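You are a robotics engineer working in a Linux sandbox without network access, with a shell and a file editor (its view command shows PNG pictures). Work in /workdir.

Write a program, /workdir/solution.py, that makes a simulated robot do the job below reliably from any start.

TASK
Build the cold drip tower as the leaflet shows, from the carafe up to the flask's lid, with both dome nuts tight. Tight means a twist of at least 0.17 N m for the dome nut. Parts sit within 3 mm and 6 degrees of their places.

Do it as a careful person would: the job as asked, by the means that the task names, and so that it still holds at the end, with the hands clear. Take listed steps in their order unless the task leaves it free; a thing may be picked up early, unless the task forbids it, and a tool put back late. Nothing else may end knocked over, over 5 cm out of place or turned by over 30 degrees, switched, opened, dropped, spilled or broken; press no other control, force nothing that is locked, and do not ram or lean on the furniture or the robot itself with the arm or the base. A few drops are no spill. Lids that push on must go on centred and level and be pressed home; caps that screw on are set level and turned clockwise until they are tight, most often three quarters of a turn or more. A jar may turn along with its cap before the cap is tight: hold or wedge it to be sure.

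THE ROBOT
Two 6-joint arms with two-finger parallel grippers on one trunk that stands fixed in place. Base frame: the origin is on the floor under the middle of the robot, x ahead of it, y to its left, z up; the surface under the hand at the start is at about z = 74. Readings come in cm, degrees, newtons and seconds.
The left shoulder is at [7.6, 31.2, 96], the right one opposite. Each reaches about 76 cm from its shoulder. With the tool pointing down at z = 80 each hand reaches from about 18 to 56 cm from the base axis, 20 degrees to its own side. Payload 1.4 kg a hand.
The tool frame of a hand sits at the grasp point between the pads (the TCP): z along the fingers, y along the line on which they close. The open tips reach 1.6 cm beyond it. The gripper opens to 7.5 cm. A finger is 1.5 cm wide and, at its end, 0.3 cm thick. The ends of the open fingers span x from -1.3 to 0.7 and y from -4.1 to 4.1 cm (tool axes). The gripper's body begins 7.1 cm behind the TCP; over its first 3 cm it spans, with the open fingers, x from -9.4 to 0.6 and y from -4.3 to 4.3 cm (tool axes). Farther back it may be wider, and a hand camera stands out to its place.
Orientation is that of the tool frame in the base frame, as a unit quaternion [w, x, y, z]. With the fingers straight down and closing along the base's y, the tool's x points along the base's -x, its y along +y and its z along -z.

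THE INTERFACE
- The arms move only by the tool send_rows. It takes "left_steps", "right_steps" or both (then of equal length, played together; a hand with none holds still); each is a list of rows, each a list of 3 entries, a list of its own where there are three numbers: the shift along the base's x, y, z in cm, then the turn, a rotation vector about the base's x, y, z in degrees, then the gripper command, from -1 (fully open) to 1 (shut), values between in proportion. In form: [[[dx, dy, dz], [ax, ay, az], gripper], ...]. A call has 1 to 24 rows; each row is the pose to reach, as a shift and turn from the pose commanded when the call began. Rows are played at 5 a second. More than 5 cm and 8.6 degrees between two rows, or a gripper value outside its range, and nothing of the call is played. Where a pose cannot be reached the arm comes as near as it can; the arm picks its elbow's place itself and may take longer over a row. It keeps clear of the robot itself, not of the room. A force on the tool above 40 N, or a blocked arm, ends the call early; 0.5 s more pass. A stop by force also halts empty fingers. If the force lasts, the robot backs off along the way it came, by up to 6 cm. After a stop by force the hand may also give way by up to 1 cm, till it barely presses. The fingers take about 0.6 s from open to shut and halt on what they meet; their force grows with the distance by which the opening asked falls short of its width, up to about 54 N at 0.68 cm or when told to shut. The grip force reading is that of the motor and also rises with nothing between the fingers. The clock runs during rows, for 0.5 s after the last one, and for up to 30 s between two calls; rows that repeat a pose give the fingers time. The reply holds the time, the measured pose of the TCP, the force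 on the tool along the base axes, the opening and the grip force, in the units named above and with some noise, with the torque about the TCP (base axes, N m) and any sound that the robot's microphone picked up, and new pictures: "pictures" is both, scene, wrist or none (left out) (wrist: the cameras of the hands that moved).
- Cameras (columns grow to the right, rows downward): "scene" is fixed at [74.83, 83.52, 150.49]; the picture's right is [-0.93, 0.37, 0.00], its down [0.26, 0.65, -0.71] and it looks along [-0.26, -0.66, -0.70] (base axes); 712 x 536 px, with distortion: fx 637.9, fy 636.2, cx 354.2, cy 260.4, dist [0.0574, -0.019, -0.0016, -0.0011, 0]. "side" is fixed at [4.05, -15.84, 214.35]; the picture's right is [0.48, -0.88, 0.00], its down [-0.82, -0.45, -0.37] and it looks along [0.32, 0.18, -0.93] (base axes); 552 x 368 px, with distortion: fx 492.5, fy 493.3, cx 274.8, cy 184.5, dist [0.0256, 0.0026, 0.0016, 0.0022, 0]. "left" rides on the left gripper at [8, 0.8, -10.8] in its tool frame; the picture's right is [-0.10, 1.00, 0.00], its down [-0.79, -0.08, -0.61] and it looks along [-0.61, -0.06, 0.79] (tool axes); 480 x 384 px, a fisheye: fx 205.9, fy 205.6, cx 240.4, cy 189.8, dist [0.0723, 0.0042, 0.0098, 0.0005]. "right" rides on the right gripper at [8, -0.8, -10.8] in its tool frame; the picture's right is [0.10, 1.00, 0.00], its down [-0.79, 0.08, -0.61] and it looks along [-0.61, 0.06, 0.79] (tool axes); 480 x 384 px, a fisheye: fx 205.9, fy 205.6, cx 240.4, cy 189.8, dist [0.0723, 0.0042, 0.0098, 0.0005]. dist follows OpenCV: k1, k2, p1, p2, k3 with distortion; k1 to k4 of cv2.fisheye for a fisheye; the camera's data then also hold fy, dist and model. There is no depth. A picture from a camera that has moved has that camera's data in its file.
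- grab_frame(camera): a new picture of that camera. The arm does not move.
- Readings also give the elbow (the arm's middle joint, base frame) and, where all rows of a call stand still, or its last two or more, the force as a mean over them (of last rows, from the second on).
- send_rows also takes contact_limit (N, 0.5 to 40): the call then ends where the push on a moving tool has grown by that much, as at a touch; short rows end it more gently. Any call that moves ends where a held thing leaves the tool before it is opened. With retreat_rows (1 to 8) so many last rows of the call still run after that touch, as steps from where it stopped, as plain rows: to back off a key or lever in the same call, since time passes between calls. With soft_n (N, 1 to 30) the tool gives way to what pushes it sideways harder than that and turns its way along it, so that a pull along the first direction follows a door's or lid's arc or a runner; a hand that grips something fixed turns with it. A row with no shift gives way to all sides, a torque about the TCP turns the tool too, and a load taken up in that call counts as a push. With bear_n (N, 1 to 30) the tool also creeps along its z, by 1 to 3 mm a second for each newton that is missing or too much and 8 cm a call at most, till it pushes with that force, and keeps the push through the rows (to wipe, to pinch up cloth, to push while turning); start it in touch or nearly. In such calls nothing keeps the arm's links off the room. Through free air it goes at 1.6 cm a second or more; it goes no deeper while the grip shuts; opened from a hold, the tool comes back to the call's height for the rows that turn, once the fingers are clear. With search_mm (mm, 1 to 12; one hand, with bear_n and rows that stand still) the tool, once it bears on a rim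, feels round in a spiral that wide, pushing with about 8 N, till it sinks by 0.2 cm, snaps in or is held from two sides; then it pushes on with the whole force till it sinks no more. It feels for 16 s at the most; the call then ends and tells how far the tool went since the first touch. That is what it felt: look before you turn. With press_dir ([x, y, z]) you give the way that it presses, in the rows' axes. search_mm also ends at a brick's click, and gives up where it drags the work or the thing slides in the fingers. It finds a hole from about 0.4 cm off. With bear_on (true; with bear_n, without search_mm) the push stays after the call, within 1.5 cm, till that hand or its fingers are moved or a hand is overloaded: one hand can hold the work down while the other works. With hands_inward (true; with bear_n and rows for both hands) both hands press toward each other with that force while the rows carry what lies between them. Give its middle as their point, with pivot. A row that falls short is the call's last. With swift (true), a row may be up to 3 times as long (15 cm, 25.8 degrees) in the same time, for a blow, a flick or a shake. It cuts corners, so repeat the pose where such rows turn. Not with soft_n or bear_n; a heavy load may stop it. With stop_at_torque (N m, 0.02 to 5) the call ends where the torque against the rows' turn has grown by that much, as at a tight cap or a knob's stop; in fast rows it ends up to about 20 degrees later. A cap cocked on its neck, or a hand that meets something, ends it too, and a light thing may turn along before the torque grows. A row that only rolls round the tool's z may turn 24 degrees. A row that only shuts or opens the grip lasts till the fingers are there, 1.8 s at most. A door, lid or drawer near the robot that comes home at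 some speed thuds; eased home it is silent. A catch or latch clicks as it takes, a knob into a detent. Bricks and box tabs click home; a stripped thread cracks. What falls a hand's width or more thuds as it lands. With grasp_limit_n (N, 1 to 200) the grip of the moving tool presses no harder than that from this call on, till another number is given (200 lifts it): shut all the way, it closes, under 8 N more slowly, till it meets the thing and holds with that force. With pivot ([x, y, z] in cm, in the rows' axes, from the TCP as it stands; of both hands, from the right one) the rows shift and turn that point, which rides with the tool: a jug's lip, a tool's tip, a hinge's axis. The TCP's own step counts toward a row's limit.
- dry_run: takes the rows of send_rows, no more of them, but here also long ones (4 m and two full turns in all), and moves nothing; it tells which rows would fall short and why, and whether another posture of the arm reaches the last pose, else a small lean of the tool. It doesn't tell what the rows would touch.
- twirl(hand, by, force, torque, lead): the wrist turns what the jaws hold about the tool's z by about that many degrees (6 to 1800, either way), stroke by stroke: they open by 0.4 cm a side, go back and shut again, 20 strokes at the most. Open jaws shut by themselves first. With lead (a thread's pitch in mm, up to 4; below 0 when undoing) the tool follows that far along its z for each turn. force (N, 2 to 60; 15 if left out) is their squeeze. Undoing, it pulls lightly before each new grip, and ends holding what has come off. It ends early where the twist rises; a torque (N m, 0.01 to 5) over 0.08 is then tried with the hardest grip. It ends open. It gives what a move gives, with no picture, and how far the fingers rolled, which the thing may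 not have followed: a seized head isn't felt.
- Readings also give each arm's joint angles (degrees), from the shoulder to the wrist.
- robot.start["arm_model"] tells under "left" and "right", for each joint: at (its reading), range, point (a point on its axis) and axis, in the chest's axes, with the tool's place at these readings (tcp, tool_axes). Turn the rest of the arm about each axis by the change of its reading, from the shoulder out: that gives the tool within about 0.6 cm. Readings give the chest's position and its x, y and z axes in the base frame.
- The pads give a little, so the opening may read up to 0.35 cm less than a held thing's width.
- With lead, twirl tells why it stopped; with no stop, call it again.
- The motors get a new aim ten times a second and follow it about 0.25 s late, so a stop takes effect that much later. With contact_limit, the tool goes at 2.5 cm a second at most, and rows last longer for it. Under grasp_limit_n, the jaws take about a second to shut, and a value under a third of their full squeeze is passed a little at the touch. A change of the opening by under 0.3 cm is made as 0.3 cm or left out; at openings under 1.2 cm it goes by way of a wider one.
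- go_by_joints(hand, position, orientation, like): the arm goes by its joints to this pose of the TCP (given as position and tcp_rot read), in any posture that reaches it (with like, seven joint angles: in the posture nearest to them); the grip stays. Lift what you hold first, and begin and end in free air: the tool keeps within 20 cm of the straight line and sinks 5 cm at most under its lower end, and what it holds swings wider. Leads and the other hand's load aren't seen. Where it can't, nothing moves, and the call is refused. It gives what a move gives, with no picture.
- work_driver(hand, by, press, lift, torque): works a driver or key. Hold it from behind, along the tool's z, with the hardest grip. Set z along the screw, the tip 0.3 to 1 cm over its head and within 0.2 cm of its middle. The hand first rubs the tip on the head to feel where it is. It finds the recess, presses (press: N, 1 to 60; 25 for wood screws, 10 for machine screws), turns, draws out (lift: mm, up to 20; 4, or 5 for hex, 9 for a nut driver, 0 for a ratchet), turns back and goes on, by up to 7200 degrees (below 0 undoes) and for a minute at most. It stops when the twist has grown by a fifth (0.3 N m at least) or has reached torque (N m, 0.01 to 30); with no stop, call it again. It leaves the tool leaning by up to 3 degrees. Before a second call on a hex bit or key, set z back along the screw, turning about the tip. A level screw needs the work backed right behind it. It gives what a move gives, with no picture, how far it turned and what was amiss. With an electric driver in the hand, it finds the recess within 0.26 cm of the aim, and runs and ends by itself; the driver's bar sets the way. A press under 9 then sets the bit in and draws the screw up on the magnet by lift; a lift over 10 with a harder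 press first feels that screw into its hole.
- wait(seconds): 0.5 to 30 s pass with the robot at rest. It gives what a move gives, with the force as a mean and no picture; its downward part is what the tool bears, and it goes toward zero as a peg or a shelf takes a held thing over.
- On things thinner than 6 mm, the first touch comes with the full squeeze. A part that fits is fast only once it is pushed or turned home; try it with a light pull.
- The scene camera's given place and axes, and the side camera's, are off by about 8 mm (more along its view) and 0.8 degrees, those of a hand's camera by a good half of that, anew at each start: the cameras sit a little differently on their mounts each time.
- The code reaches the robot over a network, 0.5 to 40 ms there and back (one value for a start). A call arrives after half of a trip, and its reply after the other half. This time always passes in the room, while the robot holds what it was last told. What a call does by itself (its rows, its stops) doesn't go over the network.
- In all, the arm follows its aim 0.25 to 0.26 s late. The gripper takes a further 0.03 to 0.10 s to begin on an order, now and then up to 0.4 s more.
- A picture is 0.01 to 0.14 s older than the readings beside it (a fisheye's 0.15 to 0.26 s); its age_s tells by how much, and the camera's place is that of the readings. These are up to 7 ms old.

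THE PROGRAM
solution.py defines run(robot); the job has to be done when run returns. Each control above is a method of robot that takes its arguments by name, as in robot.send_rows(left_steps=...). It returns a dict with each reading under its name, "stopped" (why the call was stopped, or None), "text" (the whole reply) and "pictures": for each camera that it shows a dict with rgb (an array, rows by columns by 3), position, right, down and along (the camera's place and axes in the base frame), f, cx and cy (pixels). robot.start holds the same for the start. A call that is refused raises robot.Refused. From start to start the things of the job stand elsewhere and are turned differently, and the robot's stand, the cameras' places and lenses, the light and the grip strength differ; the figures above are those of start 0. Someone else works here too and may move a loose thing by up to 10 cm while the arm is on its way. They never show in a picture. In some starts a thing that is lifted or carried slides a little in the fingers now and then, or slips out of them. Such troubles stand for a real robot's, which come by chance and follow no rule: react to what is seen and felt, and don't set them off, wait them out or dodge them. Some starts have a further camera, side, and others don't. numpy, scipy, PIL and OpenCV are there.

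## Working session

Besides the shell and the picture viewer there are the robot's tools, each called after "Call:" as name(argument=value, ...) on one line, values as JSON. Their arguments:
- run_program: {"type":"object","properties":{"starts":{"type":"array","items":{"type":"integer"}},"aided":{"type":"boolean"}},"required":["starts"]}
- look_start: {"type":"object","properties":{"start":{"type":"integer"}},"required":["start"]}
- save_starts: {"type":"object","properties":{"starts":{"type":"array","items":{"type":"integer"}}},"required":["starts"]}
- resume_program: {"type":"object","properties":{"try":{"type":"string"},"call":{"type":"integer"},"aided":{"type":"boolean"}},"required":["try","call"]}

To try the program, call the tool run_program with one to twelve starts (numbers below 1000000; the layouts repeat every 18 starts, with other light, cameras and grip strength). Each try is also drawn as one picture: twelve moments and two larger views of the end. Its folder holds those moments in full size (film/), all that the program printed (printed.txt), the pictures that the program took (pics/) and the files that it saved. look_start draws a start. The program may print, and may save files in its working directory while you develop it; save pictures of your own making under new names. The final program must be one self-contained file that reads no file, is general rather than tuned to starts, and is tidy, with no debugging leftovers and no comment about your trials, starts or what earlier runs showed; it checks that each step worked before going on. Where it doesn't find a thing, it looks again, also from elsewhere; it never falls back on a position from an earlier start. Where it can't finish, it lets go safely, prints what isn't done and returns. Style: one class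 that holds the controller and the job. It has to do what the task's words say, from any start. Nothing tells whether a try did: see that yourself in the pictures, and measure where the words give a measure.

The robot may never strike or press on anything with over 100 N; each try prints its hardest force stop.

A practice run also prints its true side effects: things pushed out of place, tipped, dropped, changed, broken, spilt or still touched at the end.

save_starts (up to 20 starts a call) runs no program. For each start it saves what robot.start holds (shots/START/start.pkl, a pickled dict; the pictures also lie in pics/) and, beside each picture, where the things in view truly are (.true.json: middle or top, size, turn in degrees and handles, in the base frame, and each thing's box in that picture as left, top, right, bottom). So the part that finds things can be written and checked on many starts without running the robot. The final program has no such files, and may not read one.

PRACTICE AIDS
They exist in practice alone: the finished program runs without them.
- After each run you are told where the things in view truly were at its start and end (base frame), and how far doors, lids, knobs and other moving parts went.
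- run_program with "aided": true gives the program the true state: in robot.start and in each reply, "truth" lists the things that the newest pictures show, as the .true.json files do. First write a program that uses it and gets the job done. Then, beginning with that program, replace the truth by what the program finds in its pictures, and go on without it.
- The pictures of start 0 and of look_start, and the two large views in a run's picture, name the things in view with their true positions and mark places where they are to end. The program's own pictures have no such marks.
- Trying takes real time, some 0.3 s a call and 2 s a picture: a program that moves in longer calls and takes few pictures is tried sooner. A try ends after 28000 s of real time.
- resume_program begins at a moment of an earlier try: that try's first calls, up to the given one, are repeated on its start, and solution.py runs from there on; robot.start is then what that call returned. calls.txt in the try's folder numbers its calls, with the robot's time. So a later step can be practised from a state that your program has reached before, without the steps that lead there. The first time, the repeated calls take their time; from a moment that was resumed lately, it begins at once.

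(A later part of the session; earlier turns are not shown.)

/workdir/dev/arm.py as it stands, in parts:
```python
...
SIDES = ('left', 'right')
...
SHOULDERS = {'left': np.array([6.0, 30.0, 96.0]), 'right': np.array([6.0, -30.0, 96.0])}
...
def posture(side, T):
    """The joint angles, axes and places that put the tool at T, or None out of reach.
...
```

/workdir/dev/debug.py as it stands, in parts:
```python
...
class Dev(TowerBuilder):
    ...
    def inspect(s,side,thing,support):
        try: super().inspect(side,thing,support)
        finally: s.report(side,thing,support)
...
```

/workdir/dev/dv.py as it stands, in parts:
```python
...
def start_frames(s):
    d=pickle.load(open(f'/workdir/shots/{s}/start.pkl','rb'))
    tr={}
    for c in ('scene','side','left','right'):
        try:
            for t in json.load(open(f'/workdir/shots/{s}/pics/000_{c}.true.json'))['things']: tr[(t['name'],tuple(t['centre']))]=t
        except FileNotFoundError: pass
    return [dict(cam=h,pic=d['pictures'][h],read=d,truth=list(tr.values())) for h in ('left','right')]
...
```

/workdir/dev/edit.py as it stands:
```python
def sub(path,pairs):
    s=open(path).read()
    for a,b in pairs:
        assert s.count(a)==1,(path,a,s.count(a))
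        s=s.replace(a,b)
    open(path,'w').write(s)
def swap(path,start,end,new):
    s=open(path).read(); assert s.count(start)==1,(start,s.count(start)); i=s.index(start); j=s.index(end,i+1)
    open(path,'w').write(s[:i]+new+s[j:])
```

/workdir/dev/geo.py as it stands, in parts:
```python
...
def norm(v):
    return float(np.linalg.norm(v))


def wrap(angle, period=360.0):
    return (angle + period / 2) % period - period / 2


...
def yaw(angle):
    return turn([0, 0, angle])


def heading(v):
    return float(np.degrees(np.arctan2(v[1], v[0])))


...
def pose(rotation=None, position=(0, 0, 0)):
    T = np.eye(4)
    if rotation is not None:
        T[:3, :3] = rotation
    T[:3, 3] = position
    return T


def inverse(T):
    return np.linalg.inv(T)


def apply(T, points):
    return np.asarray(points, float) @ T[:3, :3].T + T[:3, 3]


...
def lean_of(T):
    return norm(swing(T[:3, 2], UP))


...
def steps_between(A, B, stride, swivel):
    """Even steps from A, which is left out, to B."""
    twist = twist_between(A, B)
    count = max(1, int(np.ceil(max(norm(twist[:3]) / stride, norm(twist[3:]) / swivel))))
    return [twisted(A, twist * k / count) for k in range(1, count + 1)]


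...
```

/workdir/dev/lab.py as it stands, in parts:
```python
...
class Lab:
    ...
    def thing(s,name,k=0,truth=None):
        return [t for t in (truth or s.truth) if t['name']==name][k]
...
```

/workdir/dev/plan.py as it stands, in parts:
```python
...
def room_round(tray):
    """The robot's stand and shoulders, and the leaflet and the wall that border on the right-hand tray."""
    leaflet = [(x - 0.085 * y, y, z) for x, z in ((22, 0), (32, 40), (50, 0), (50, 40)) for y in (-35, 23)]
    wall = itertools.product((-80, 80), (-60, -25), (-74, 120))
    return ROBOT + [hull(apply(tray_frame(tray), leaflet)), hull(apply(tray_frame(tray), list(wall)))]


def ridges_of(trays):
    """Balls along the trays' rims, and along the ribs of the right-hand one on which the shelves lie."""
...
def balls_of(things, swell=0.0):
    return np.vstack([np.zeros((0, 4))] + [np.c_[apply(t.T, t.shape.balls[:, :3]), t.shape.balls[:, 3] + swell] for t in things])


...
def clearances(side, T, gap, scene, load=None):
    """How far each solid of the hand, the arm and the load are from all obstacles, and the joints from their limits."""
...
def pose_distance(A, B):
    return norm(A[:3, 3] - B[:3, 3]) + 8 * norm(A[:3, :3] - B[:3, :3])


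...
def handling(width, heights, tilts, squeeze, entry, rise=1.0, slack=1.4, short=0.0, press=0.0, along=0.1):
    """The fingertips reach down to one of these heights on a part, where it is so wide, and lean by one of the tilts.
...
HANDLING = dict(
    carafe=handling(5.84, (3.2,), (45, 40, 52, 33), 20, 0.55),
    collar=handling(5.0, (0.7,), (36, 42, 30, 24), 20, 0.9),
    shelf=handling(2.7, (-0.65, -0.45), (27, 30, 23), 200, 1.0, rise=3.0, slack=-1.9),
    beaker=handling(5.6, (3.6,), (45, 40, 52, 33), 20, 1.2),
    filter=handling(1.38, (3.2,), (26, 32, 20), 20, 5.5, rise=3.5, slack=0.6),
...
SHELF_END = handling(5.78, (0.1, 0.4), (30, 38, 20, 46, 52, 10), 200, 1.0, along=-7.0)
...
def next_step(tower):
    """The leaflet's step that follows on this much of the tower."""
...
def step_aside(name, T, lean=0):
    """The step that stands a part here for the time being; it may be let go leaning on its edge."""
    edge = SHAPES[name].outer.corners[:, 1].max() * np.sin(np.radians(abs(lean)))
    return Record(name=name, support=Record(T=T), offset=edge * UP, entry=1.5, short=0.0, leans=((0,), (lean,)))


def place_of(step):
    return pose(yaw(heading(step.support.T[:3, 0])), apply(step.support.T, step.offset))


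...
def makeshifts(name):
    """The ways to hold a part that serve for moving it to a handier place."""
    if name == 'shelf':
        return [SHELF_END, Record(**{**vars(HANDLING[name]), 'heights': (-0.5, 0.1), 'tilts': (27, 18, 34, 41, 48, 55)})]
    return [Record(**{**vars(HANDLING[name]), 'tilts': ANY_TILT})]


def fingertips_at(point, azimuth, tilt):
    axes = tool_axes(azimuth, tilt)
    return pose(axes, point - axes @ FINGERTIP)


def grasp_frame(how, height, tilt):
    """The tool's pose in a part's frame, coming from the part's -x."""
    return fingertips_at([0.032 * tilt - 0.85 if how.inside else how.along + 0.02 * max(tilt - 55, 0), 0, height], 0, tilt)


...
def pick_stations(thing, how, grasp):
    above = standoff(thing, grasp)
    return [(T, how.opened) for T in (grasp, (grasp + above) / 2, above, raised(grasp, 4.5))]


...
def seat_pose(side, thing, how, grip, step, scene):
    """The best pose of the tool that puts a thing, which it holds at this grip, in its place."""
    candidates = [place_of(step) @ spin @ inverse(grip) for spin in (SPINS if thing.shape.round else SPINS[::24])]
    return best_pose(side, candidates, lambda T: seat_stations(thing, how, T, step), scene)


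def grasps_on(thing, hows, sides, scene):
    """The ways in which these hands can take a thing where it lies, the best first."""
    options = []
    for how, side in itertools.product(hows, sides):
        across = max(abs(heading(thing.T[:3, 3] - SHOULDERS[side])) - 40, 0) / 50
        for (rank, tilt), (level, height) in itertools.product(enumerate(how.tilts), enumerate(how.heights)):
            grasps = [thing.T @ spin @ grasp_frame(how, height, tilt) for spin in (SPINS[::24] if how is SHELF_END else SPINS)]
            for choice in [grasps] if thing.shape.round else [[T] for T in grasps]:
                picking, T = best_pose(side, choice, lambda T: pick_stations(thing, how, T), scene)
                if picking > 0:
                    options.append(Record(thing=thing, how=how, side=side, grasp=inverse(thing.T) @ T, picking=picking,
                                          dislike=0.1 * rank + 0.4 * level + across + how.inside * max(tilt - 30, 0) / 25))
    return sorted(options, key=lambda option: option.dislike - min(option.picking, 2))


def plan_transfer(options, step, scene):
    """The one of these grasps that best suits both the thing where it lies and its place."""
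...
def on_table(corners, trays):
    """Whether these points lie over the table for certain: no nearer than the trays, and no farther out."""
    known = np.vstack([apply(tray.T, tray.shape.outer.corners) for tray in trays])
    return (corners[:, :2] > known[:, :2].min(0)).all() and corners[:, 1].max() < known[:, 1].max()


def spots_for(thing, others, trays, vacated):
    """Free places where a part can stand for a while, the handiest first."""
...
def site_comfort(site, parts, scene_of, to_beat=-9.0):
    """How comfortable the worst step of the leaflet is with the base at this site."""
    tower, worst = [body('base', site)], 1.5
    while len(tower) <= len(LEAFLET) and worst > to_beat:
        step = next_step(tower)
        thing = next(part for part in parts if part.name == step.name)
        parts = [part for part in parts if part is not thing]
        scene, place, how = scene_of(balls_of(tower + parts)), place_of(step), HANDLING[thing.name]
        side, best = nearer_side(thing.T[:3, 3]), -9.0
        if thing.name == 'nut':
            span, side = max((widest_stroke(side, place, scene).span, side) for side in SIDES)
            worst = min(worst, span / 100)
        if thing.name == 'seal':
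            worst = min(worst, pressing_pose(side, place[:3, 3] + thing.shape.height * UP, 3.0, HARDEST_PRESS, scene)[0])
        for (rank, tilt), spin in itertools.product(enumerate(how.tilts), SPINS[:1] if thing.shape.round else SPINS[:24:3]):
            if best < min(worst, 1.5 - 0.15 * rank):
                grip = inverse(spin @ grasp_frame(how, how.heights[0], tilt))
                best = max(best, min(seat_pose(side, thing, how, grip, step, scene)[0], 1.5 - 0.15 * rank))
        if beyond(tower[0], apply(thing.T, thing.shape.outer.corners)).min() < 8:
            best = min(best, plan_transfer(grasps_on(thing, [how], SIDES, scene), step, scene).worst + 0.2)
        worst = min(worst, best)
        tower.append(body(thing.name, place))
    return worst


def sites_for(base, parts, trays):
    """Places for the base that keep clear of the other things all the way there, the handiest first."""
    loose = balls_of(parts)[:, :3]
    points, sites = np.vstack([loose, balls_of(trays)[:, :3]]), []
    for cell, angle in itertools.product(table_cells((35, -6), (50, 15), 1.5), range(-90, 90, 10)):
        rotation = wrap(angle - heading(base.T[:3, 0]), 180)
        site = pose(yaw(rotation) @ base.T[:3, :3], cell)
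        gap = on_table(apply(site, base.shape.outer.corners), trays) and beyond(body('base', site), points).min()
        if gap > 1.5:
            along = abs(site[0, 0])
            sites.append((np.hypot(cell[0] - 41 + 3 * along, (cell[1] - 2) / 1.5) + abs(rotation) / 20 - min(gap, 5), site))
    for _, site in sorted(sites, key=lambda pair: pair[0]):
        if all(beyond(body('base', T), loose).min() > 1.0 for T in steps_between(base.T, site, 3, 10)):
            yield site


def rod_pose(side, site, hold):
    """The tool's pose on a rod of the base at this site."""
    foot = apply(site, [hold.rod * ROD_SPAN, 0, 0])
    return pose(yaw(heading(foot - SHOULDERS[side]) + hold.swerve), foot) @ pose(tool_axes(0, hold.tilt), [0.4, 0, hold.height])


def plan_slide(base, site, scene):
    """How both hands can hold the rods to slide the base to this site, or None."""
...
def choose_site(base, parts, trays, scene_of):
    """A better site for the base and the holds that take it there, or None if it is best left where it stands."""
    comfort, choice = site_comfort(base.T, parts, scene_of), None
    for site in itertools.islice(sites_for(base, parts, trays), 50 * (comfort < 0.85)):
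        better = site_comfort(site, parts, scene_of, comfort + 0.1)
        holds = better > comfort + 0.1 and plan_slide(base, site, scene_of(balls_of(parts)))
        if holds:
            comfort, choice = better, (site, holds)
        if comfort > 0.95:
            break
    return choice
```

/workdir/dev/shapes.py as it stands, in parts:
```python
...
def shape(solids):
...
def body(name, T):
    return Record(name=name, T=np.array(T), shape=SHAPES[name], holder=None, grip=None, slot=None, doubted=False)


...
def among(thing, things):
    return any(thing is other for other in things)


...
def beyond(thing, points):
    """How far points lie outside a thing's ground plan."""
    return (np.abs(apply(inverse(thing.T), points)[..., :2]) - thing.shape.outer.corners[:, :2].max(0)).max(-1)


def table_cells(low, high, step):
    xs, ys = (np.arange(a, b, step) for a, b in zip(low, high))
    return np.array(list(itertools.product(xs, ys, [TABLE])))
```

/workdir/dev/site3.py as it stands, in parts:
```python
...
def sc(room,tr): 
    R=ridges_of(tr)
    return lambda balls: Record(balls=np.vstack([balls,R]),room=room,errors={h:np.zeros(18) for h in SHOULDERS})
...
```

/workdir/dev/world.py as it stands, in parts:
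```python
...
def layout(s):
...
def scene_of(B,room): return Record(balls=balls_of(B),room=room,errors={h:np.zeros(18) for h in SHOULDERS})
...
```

```bash
cd /workdir/dev; cat > e1.py <<'E'
from edit import *
sub('plan.py',[
("shelf=handling(2.7, (-0.65, -0.45), (27, 30, 23), 200","shelf=handling(2.7, (-0.65, -0.45), (27, 30, 23, 33, 36), 200"),
('''def fingertips_at(point''','''def trust(how, height, tilt):
    """How far a grip can be relied on, on the scale of comfort: a shelf tips on fingers that are steep or shallow in it."""
    return np.interp(tilt, (30, 33, 39, 55), (3, 0.8, 0.4, 0.25)) * (1 if height < -0.3 else 0.2) if how.inside else 3.0


def fingertips_at(point'''),
('''                    options.append(Record(thing=thing, how=how, side=side, grasp=inverse(thing.T) @ T, picking=picking,
                                          dislike=0.1 * rank + 0.4 * level + across + how.inside * max(tilt - 30, 0) / 25))
''','''                    options.append(Record(thing=thing, how=how, side=side, grasp=inverse(thing.T) @ T,
                                          picking=min(picking, trust(how, height, tilt)), dislike=0.1 * rank + 0.4 * level + across))
'''),
('''            if best < min(worst, 1.5 - 0.15 * rank):
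                grip = inverse(spin @ grasp_frame(how, how.heights[0], tilt))
                best = max(best, min(seat_pose(side, thing, how, grip, step, scene)[0], 1.5 - 0.15 * rank))
        if beyond(tower[0], apply(thing.T, thing.shape.outer.corners)).min() < 8:
            best = min(best, plan_transfer(grasps_on(thing, [how], SIDES, scene), step, scene).worst + 0.2)
''','''            most = min(worst, 1.5 - 0.15 * rank, trust(how, how.heights[0], tilt))
            if best < most:
                grip = inverse(spin @ grasp_frame(how, how.heights[0], tilt))
                best = max(best, min(seat_pose(side, thing, how, grip, step, scene)[0], most))
        if best > to_beat and beyond(tower[0], apply(thing.T, thing.shape.outer.corners)).min() < 8:
            direct = plan_transfer(grasps_on(thing, [how], SIDES, scene), step, scene).worst + 0.2
            relays = grasps_on(thing, makeshifts(thing.name), [side] * (direct < best), scene)
            best = min(best, max([direct] + [0.8 * min(option.picking, 1) for option in relays]))
'''),
])
swap('plan.py','def sites_for(','def rod_pose','''def sites_for(base, parts, trays):
    """Distinct places for the base that keep clear of the other things all the way there, the handiest first."""
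    loose = balls_of(parts)[:, :3]
    points, sites, given = np.vstack([loose, ridges_of(trays)[:, :3]]), [], []
    for cell, angle in itertools.product(table_cells((35, -6), (50, 15), 0.75), range(-90, 90, 10)):
        rotation = wrap(angle - heading(base.T[:3, 0]), 180)
        site = pose(yaw(rotation) @ base.T[:3, :3], cell)
        gap = on_table(apply(site, base.shape.outer.corners) + [0.8, 0, 0], trays) and beyond(body('base', site), points).min()
        if gap > 1.2:
            reach = max(norm((cell - SHOULDERS['right'])[:2]) - 48.5, 0)
            cost = np.hypot(cell[0] - 41 + 3 * abs(site[0, 0]), (cell[1] - 2) / 1.5) + reach + abs(rotation) / 20 - min(gap, 5)
            sites.append((cost, site))
    for _, site in sorted(sites, key=lambda pair: pair[0]):
        if all(pose_distance(site, T) > 1.4 for T in given):
            given.append(site)
            if all(beyond(body('base', T), loose).min() > 1.0 for T in steps_between(base.T, site, 3, 10)):
                yield site


''')
sub('plan.py',[('''    for site in itertools.islice(sites_for(base, parts, trays), 50 * (comfort < 0.85)):
        better = site_comfort(site, parts, scene_of, comfort + 0.1)
        holds = better > comfort + 0.1 and plan_slide(base, site, scene_of(balls_of(parts)))
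''','''    for site in itertools.islice(sites_for(base, parts, trays), 40 * (comfort < 0.75)):
        to_beat = max(comfort + 0.1, 0)
        better = site_comfort(site, parts, scene_of, to_beat)
        holds = better > to_beat and plan_slide(base, site, scene_of(balls_of(parts)))
''')])
E
python3 e1.py; time OMP_NUM_THREADS=1 python3 site3.py 6 7 13 11 14 16
```

```text
multiprocessing.pool.RemoteTraceback: 
"""
Traceback (most recent call last):
  File "/workdir/dev/site3.py", line 8, in f
    out=f'{s:2d} {site_comfort(base.T,parts,S):4.2f} {base.T[:2,3]} {heading(base.T[:3,0]):.0f}'
                  ~~~~~~~~~~~~^^^^^^^^^^^^^^^^
  File "/workdir/dev/plan.py", line 431, in site_comfort
    relays = grasps_on(thing, makeshifts(thing.name), [side] * (direct < best), scene)
                                                      ~~~~~~~^~~~~~~~~~~~~~~~~
TypeError: can't multiply sequence by non-int of type 'numpy.bool'
"""

The above exception was the direct cause of the following exception:

Traceback (most recent call last):
  File "/workdir/dev/site3.py", line 24, in <module>
    with Pool(2) as P: print('\n'.join(P.map(f,list(map(int,sys.argv[1:])) or range(18),1)))
                                       ~~~~~^^^^^^^^^^^^^^^^^^^^^^^^^^^^^^^^^^^^^^^^^^^^^^
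TypeError: can't multiply sequence by non-int of type 'numpy.bool'

real	0m4.118s
user	0m7.049s
sys	0m0.060s
```

```bash
cd /workdir/dev; cat > e1.py <<'E'
from edit import *
sub('plan.py',[("relays = grasps_on(thing, makeshifts(thing.name), [side] * (direct < best), scene)","relays = grasps_on(thing, makeshifts(thing.name), SIDES, scene) if direct < best else []")])
E
python3 e1.py; (time OMP_NUM_THREADS=1 python3 site3.py 6 7 13 11 14 16) 2>&1
```

```text
 6 -9.00 [50.1 11.4] -142 -> 0.80 [42.5   6.75] -180  39s
    ca l45:1.1 co l36:1.7 sh r30:1.7 be l45:1.5 fi l20:1.9 di l36:1.4 sp r45:1.2 sp r60:1.2 sh r33:0.8 nu r36:2.3 nu l42:2.2 va r40:2.4 se l38:3.0 fl l48:3.0 li l44:2.9 46s
 7 -9.00 [62.3  8.3] 147 -> 0.80 [44.   4.5] 90  20s
    ca l45:1.2 co l36:1.9 sh r30:2.0 be l45:1.7 fi l26:1.5 di l36:1.6 sp r52:1.1 sp r45:1.2 sh -- [RELAY r48:0.3  [ 56. -23.]] nu l36:2.0 nu r36:2.3 va r40:2.3 se l38:3.0 fl l48:3.0 li l49:2.5 26s
13 -9.00 [50.9 12.1] 92 -> 0.60 [43.25  9.  ] 90  12s
    ca l45:1.2 co l36:2.0 sh r36:0.3 [RELAY r27:0.6  [ 56. -18.]] be l45:1.8 fi l20:2.2 di l36:1.6 sp l45:1.2 sp r45:1.2 sh -- [RELAY --  None] nu l36:2.0 nu r36:2.3 va r46:2.3 se l38:3.0 fl l48:3.0 li l44:3.0 18s
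11 -9.00 [49.3  2. ] 13 -> 0.80 [44.75  5.25] -0  34s
    ca l45:1.1 co l36:1.7 sh r30:1.2 be l45:1.5 fi l26:1.4 di l36:1.3 sp r60:1.2 sp r45:1.2 sh -- [RELAY r10:0.8 END [ 52. -30.]] nu l42:2.3 nu r36:2.3 va r40:2.1 se l38:3.0 fl l48:3.0 li l49:2.5 49s
14 0.48 [35.1 12.2] 151 56s
    ca l40:1.0 co l36:1.3 sh r30:2.2 be l45:1.1 fi l20:1.5 di l42:1.3 sp r45:1.2 sp r45:1.1 sh -- [RELAY r10:1.0 END [ 37. -19.]] nu r36:1.1 nu r42:0.9 va r40:2.3 se l38:1.8 fl l48:3.0 li l38:1.7 70s
16 1.01 [39.9  7.9] 133 6s
    ca l45:1.0 co l36:1.5 sh r30:2.8 be l45:1.3 fi l26:1.3 di l36:1.2 sp r45:1.2 sp r45:1.2 sh r30:1.0 nu l42:0.5 [RELAY r6:0.9  [ 28. -14.]] nu -- [RELAY r12:0.8  [ 28. -14.]] va r40:2.1 se l38:1.0 fl l48:3.0 li l38:1.5 21s

real	1m57.063s
user	3m49.512s
sys	0m0.104s
```

```bash
cd /workdir/dev; cat > site6.py <<'E'
from world import *
from site3 import sc
import plan,inspect
src=inspect.getsource(plan.site_comfort).replace("        worst = min(worst, best)\n","        LOG.append(f'{thing.name[:2]}{best:.1f}/{worst:.1f}'); worst = min(worst, best)\n")
LOG=[]; plan.LOG=LOG; exec(src,vars(plan))
s=int(sys.argv[1]); B,tr=layout(s); room=room_round(tr[1]); base=[b for b in B if b.name=='base'][0]; parts=[b for b in B if b is not base]; S=sc(room,tr)
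for T in [base.T]+list(itertools.islice(sites_for(base,parts,tr),int(sys.argv[2]))):
    LOG.clear(); c=plan.site_comfort(T,parts,S,0.3); print(T[:2,3],'%.0f'%heading(T[:3,0]),'%.2f'%c,' '.join(LOG), c>.6 and bool(plan_slide(base,T,S(balls_of(parts)))))
E
OMP_NUM_THREADS=1 python3 site6.py 14 10 > /tmp/a.txt 2>&1 &
cat > site7.py <<'E'
from world import *
from site3 import sc
s=13; B,tr=layout(s); room=room_round(tr[1]); base=[b for b in B if b.name=='base'][0]; S=sc(room,tr); base.T=pose(yaw(90),[43.25,9,74])
sh=sorted([b for b in B if b.name=='shelf'],key=lambda b:b.T[0,3]); print([(b.T[:3,3],heading(b.T[:3,0]),lean_of(b.T)) for b in sh])
tower=[base]
while len(tower)<9:
    step=next_step(tower); b=sh[0] if step.name=='shelf' else [b for b in B if b.name==step.name and not among(b,tower)][0]; b.T=place_of(step); tower.append(b)
step=next_step(tower); b=sh[1]; scene=S(balls_of([o for o in B if o is not b]))
O=grasps_on(b,makeshifts('shelf'),SIDES,scene)
for o in O: print(o.side,o.how is SHELF_END,'%.0f'%(180-lean_of(o.grasp)),o.grasp[:3,3],'%.2f'%o.picking)
spots=spots_for(b,[o for o in B if o is not b],tr,[])
for T in spots: print(T[:3,3],'%.0f'%heading(T[:3,0]),[round(plan_transfer(O[:12],step_aside('shelf',T,l),scene).worst,2) for l in (0,12,24)],plan_transfer(grasps_on(body('shelf',T),[HANDLING['shelf']],SIDES,scene),step,scene).worst)
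E
OMP_NUM_THREADS=1 python3 site7.py; wait; cat /tmp/a.txt
```

```text
[(array([ 56.2, -22.4,  75.5]), -109.0, 0.0), (array([70.3, -3.1, 75.1]), 64.0, 0.0)]
[ 55.99 -17.67  75.55] 87 [-9.0, -9.0, -9.0] 0.6000000000000001
[ 55.99 -17.67  75.55] 75 [-9.0, -9.0, -9.0] 0.6000000000000001
[ 55.99 -17.67  75.55] 99 [-9.0, -9.0, -9.0] 0.6000000000000001
[ 55.99 -17.67  75.55] 111 [-9.0, -9.0, -9.0] 0.6000000000000001
[ 55.99 -17.67  75.55] 63 [-9.0, -9.0, -9.0] 0.6000000000000001
[ 64.58 -18.12  75.55] 87 [-9.0, -9.0, -9.0] 0.6000000000000001
[ 64.58 -18.12  75.55] 99 [-9.0, -9.0, -9.0] 0.6000000000000001
[ 64.58 -18.12  75.55] 75 [-9.0, -9.0, -9.0] 0.6000000000000001
[ 64.58 -18.12  75.55] 111 [-9.0, -9.0, -9.0] 0.6000000000000001
[ 64.58 -18.12  75.55] 63 [-9.0, -9.0, -9.0] 0.6000000000000001
[35.1 12.2] 151 0.48 ca1.0/1.5 co1.0/1.0 sh0.5/1.0 be0.5/0.5 fi0.5/0.5 di0.5/0.5 sp0.5/0.5 sp0.5/0.5 sh0.5/0.5 nu0.5/0.5 nu0.5/0.5 va0.5/0.5 se0.5/0.5 fl0.5/0.5 li0.5/0.5 False
[36.5  7.5] 180 0.48 ca1.1/1.5 co1.1/1.1 sh0.5/1.1 be0.5/0.5 fi0.5/0.5 di0.5/0.5 sp0.5/0.5 sp0.5/0.5 sh0.5/0.5 nu0.5/0.5 nu0.5/0.5 va0.5/0.5 se0.5/0.5 fl0.5/0.5 li0.5/0.5 False
[35.  9.] 180 0.48 ca1.1/1.5 co1.1/1.1 sh0.5/1.1 be0.5/0.5 fi0.5/0.5 di0.5/0.5 sp0.5/0.5 sp0.5/0.5 sh0.5/0.5 nu0.5/0.5 nu0.5/0.5 va0.5/0.5 se0.5/0.5 fl0.5/0.5 li0.5/0.5 False
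[36.5  9. ] 180 0.48 ca1.1/1.5 co1.1/1.1 sh0.5/1.1 be0.5/0.5 fi0.5/0.5 di0.5/0.5 sp0.5/0.5 sp0.5/0.5 sh0.5/0.5 nu0.5/0.5 nu0.5/0.5 va0.5/0.5 se0.5/0.5 fl0.5/0.5 li0.5/0.5 False
[38.   7.5] 180 0.48 ca1.1/1.5 co1.1/1.1 sh0.5/1.1 be0.5/0.5 fi0.5/0.5 di0.5/0.5 sp0.5/0.5 sp0.5/0.5 sh0.5/0.5 nu0.5/0.5 nu0.5/0.5 va0.5/0.5 se0.5/0.5 fl0.5/0.5 li0.5/0.5 False
[35.  10.5] 180 0.48 ca1.1/1.5 co1.1/1.1 sh0.5/1.1 be0.5/0.5 fi0.5/0.5 di0.5/0.5 sp0.5/0.5 sp0.5/0.5 sh0.5/0.5 nu0.5/0.5 nu0.5/0.5 va0.5/0.5 se0.5/0.5 fl0.5/0.5 li0.5/0.5 False
[35.   7.5] 180 0.48 ca1.1/1.5 co1.1/1.1 sh0.5/1.1 be0.5/0.5 fi0.5/0.5 di0.5/0.5 sp0.5/0.5 sp0.5/0.5 sh0.5/0.5 nu0.5/0.5 nu0.5/0.5 va0.5/0.5 se0.5/0.5 fl0.5/0.5 li0.5/0.5 False
[36.5 10.5] 180 0.48 ca1.1/1.5 co1.1/1.1 sh0.5/1.1 be0.5/0.5 fi0.5/0.5 di0.5/0.5 sp0.5/0.5 sp0.5/0.5 sh0.5/0.5 nu0.5/0.5 nu0.5/0.5 va0.5/0.5 se0.5/0.5 fl0.5/0.5 li0.5/0.5 False
[38.  9.] 180 0.48 ca1.1/1.5 co1.1/1.1 sh0.5/1.1 be0.5/0.5 fi0.5/0.5 di0.5/0.5 sp0.5/0.5 sp0.5/0.5 sh0.5/0.5 nu0.5/0.5 nu0.5/0.5 va0.5/0.5 se0.5/0.5 fl0.5/0.5 li0.5/0.5 False
[35.  9.] 170 0.48 ca1.1/1.5 co1.1/1.1 sh0.5/1.1 be0.5/0.5 fi0.5/0.5 di0.5/0.5 sp0.5/0.5 sp0.5/0.5 sh0.5/0.5 nu0.5/0.5 nu0.5/0.5 va0.5/0.5 se0.5/0.5 fl0.5/0.5 li0.5/0.5 False
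[36.5  9. ] 170 0.48 ca1.1/1.5 co1.1/1.1 sh0.5/1.1 be0.5/0.5 fi0.5/0.5 di0.5/0.5 sp0.5/0.5 sp0.5/0.5 sh0.5/0.5 nu0.5/0.5 nu0.5/0.5 va0.5/0.5 se0.5/0.5 fl0.5/0.5 li0.5/0.5 False
```

```bash
cd /workdir/dev; cat >> site7.py <<'E'
for al in (-7,-8.3):
 for t in (30,38,42,46,52):
  for h in (.1,.4):
    how=Record(**{**vars(SHELF_END),'along':al}); T=b.T@grasp_frame(how,h,t)
    for A,g in pick_stations(b,how,T)[::2]:
        gaps,m=clearances('right',A,g,scene); j=posture('right',A); print(al,t,h,gaps.round(1),round(m,1),j and j.angles.round())
E
OMP_NUM_THREADS=1 python3 site7.py | tail -40; python3 - <<'E'
from world import *
for x in start_frames(13)[0]['truth']:
    if 'shelf' in x['name']: print(x)
E
```

```text
-7 30 0.1 [-9. -9. -9. -9. -9. -9. -9. -9. -9. -9. -9. -9. -9.] -90.0 None
-7 30 0.1 [-9. -9. -9. -9. -9. -9. -9. -9. -9. -9. -9. -9. -9.] -90.0 None
-7 30 0.4 [-9. -9. -9. -9. -9. -9. -9. -9. -9. -9. -9. -9. -9.] -90.0 None
-7 30 0.4 [-9. -9. -9. -9. -9. -9. -9. -9. -9. -9. -9. -9. -9.] -90.0 None
-7 38 0.1 [-9. -9. -9. -9. -9. -9. -9. -9. -9. -9. -9. -9. -9.] -90.0 None
-7 38 0.1 [-9. -9. -9. -9. -9. -9. -9. -9. -9. -9. -9. -9. -9.] -90.0 None
-7 38 0.4 [-9. -9. -9. -9. -9. -9. -9. -9. -9. -9. -9. -9. -9.] -90.0 None
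-7 38 0.4 [-9. -9. -9. -9. -9. -9. -9. -9. -9. -9. -9. -9. -9.] -90.0 None
-7 42 0.1 [-9. -9. -9. -9. -9. -9. -9. -9. -9. -9. -9. -9. -9.] -90.0 None
-7 42 0.1 [-9. -9. -9. -9. -9. -9. -9. -9. -9. -9. -9. -9. -9.] -90.0 None
-7 42 0.4 [-9. -9. -9. -9. -9. -9. -9. -9. -9. -9. -9. -9. -9.] -90.0 None
-7 42 0.4 [-9. -9. -9. -9. -9. -9. -9. -9. -9. -9. -9. -9. -9.] -90.0 None
-7 46 0.1 [-9. -9. -9. -9. -9. -9. -9. -9. -9. -9. -9. -9. -9.] -90.0 None
-7 46 0.1 [-9. -9. -9. -9. -9. -9. -9. -9. -9. -9. -9. -9. -9.] -90.0 None
-7 46 0.4 [-9. -9. -9. -9. -9. -9. -9. -9. -9. -9. -9. -9. -9.] -90.0 None
-7 46 0.4 [-9. -9. -9. -9. -9. -9. -9. -9. -9. -9. -9. -9. -9.] -90.0 None
-7 52 0.1 [ 0.6  0.8  1.4  2.5  2.8  2.5  2.7  3.7  5.6  0.9 -0.4  9.   9. ] 2.6 [ 11.  79.  35.  29.  39. -40.]
-7 52 0.1 [2.1 3.2 3.3 4.2 4.1 4.1 4.4 5.2 7.1 2.5 1.3 9.  9. ] 2.4 [ 11.  77.  34.  32.  39. -40.]
-7 52 0.4 [ 0.8  1.1  1.7  2.8  3.   2.8  2.9  3.9  5.8  1.1 -0.2  9.   9. ] 2.6 [ 11.  79.  35.  29.  39. -40.]
-7 52 0.4 [2.1 3.2 3.3 4.2 4.1 4.1 4.4 5.2 7.1 2.5 1.3 9.  9. ] 2.4 [ 11.  77.  34.  32.  39. -40.]
-8.3 30 0.1 [-9. -9. -9. -9. -9. -9. -9. -9. -9. -9. -9. -9. -9.] -90.0 None
-8.3 30 0.1 [-9. -9. -9. -9. -9. -9. -9. -9. -9. -9. -9. -9. -9.] -90.0 None
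-8.3 30 0.4 [-9. -9. -9. -9. -9. -9. -9. -9. -9. -9. -9. -9. -9.] -90.0 None
-8.3 30 0.4 [-9. -9. -9. -9. -9. -9. -9. -9. -9. -9. -9. -9. -9.] -90.0 None
-8.3 38 0.1 [-9. -9. -9. -9. -9. -9. -9. -9. -9. -9. -9. -9. -9.] -90.0 None
-8.3 38 0.1 [-9. -9. -9. -9. -9. -9. -9. -9. -9. -9. -9. -9. -9.] -90.0 None
-8.3 38 0.4 [-9. -9. -9. -9. -9. -9. -9. -9. -9. -9. -9. -9. -9.] -90.0 None
-8.3 38 0.4 [-9. -9. -9. -9. -9. -9. -9. -9. -9. -9. -9. -9. -9.] -90.0 None
-8.3 42 0.1 [-9. -9. -9. -9. -9. -9. -9. -9. -9. -9. -9. -9. -9.] -90.0 None
-8.3 42 0.1 [-9. -9. -9. -9. -9. -9. -9. -9. -9. -9. -9. -9. -9.] -90.0 None
-8.3 42 0.4 [-9. -9. -9. -9. -9. -9. -9. -9. -9. -9. -9. -9. -9.] -90.0 None
-8.3 42 0.4 [-9. -9. -9. -9. -9. -9. -9. -9. -9. -9. -9. -9. -9.] -90.0 None
-8.3 46 0.1 [-9. -9. -9. -9. -9. -9. -9. -9. -9. -9. -9. -9. -9.] -90.0 [ 11.  86.  19.  44.  35. -43.]
-8.3 46 0.1 [-9. -9. -9. -9. -9. -9. -9. -9. -9. -9. -9. -9. -9.] -90.0 None
-8.3 46 0.4 [-9. -9. -9. -9. -9. -9. -9. -9. -9. -9. -9. -9. -9.] -90.0 [ 11.  86.  18.  45.  35. -43.]
-8.3 46 0.4 [-9. -9. -9. -9. -9. -9. -9. -9. -9. -9. -9. -9. -9.] -90.0 None
-8.3 52 0.1 [0.3 0.8 1.4 2.  3.  2.6 3.  3.4 5.4 1.2 0.2 9.  9. ] 4.7 [  9.  76.  42.  26.  40. -41.]
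-8.3 52 0.1 [2.1 3.2 3.  3.6 4.7 4.1 4.6 5.  7.1 2.7 1.6 9.  9. ] 4.5 [  9.  73.  41.  29.  40. -41.]
-8.3 52 0.4 [0.4 1.1 1.4 2.2 3.2 2.8 3.2 3.6 5.6 1.4 0.4 9.  9. ] 4.7 [  9.  75.  42.  26.  40. -41.]
-8.3 52 0.4 [2.1 3.2 3.  3.6 4.7 4.1 4.6 5.  7.1 2.7 1.6 9.  9. ] 4.5 [  9.  73.  41.  29.  40. -41.]
{'name': 'tower shelf', 'centre': [70.3, -3.1, 75.7], 'size': [19.0, 5.8, 1.2], 'yaw': 64.0, 'tilt': 6, 'foot_top_z': [74.0, 77.3], 'box': [219, 259, 285, 285]}
{'name': 'tower shelf', 'centre': [56.2, -22.4, 76.1], 'size': [19.0, 5.8, 1.2], 'yaw': -109.0, 'tilt': 3, 'foot_top_z': [75.3, 76.9], 'box': [182, 228, 219, 255]}
```

Call:
look_start(start=13)

```text
time: 0.0
left_position: [24.71, 48.08, 97.15]
left_tcp_rot: [0.001, -0.001, 1.0, 0.006]
left_contact_force: [-0.1, -0.8, 0.3]
left_torque: [0.01, 0.01, 0.0]
left_finger_gap: 7.5
left_gripper_force: 0.0
left_joint angles: [-37.8, 4.2, 0.0, 102.2, 73.1, 90.5, -37.6]
left_elbow: [9.08, 32.39, 122.31]
right_position: [26.57, -6.61, 97.26]
right_tcp_rot: [0.004, -0.001, 1.0, 0.004]
right_contact_force: [0.1, 0.5, -0.5]
right_torque: [0.0, -0.01, 0.02]
right_finger_gap: 7.5
right_gripper_force: 0.1
right_joint angles: [43.1, 14.8, 0.0, 89.4, 75.2, 90.0, 43.0]
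right_elbow: [12.38, -23.99, 121.5]
chest position: [-0.0, -0.01, 96.0]
chest axes: [[1.0, 0.0, 0.0], [0.0, 1.0, 0.0], [0.0, 0.0, 1.0]]
pictures: runs/046_start13/pics/000_scene.png, runs/046_start13/pics/000_right.png, runs/046_start13/pics/000_left.png, runs/046_start13/pics/000_side.png
```

```bash
cd /workdir; python3 -c "
import cv2,numpy as np
a=cv2.imread('runs/046_start13/pics/000_scene.png'); b=cv2.imread('runs/046_start13/pics/000_right.png'); print(a.shape)
c=cv2.resize(a[170:340,110:400],None,fx=4,fy=4,interpolation=cv2.INTER_CUBIC); cv2.imwrite('v/s.png',c)"
```

```text
(536, 712, 3)
```

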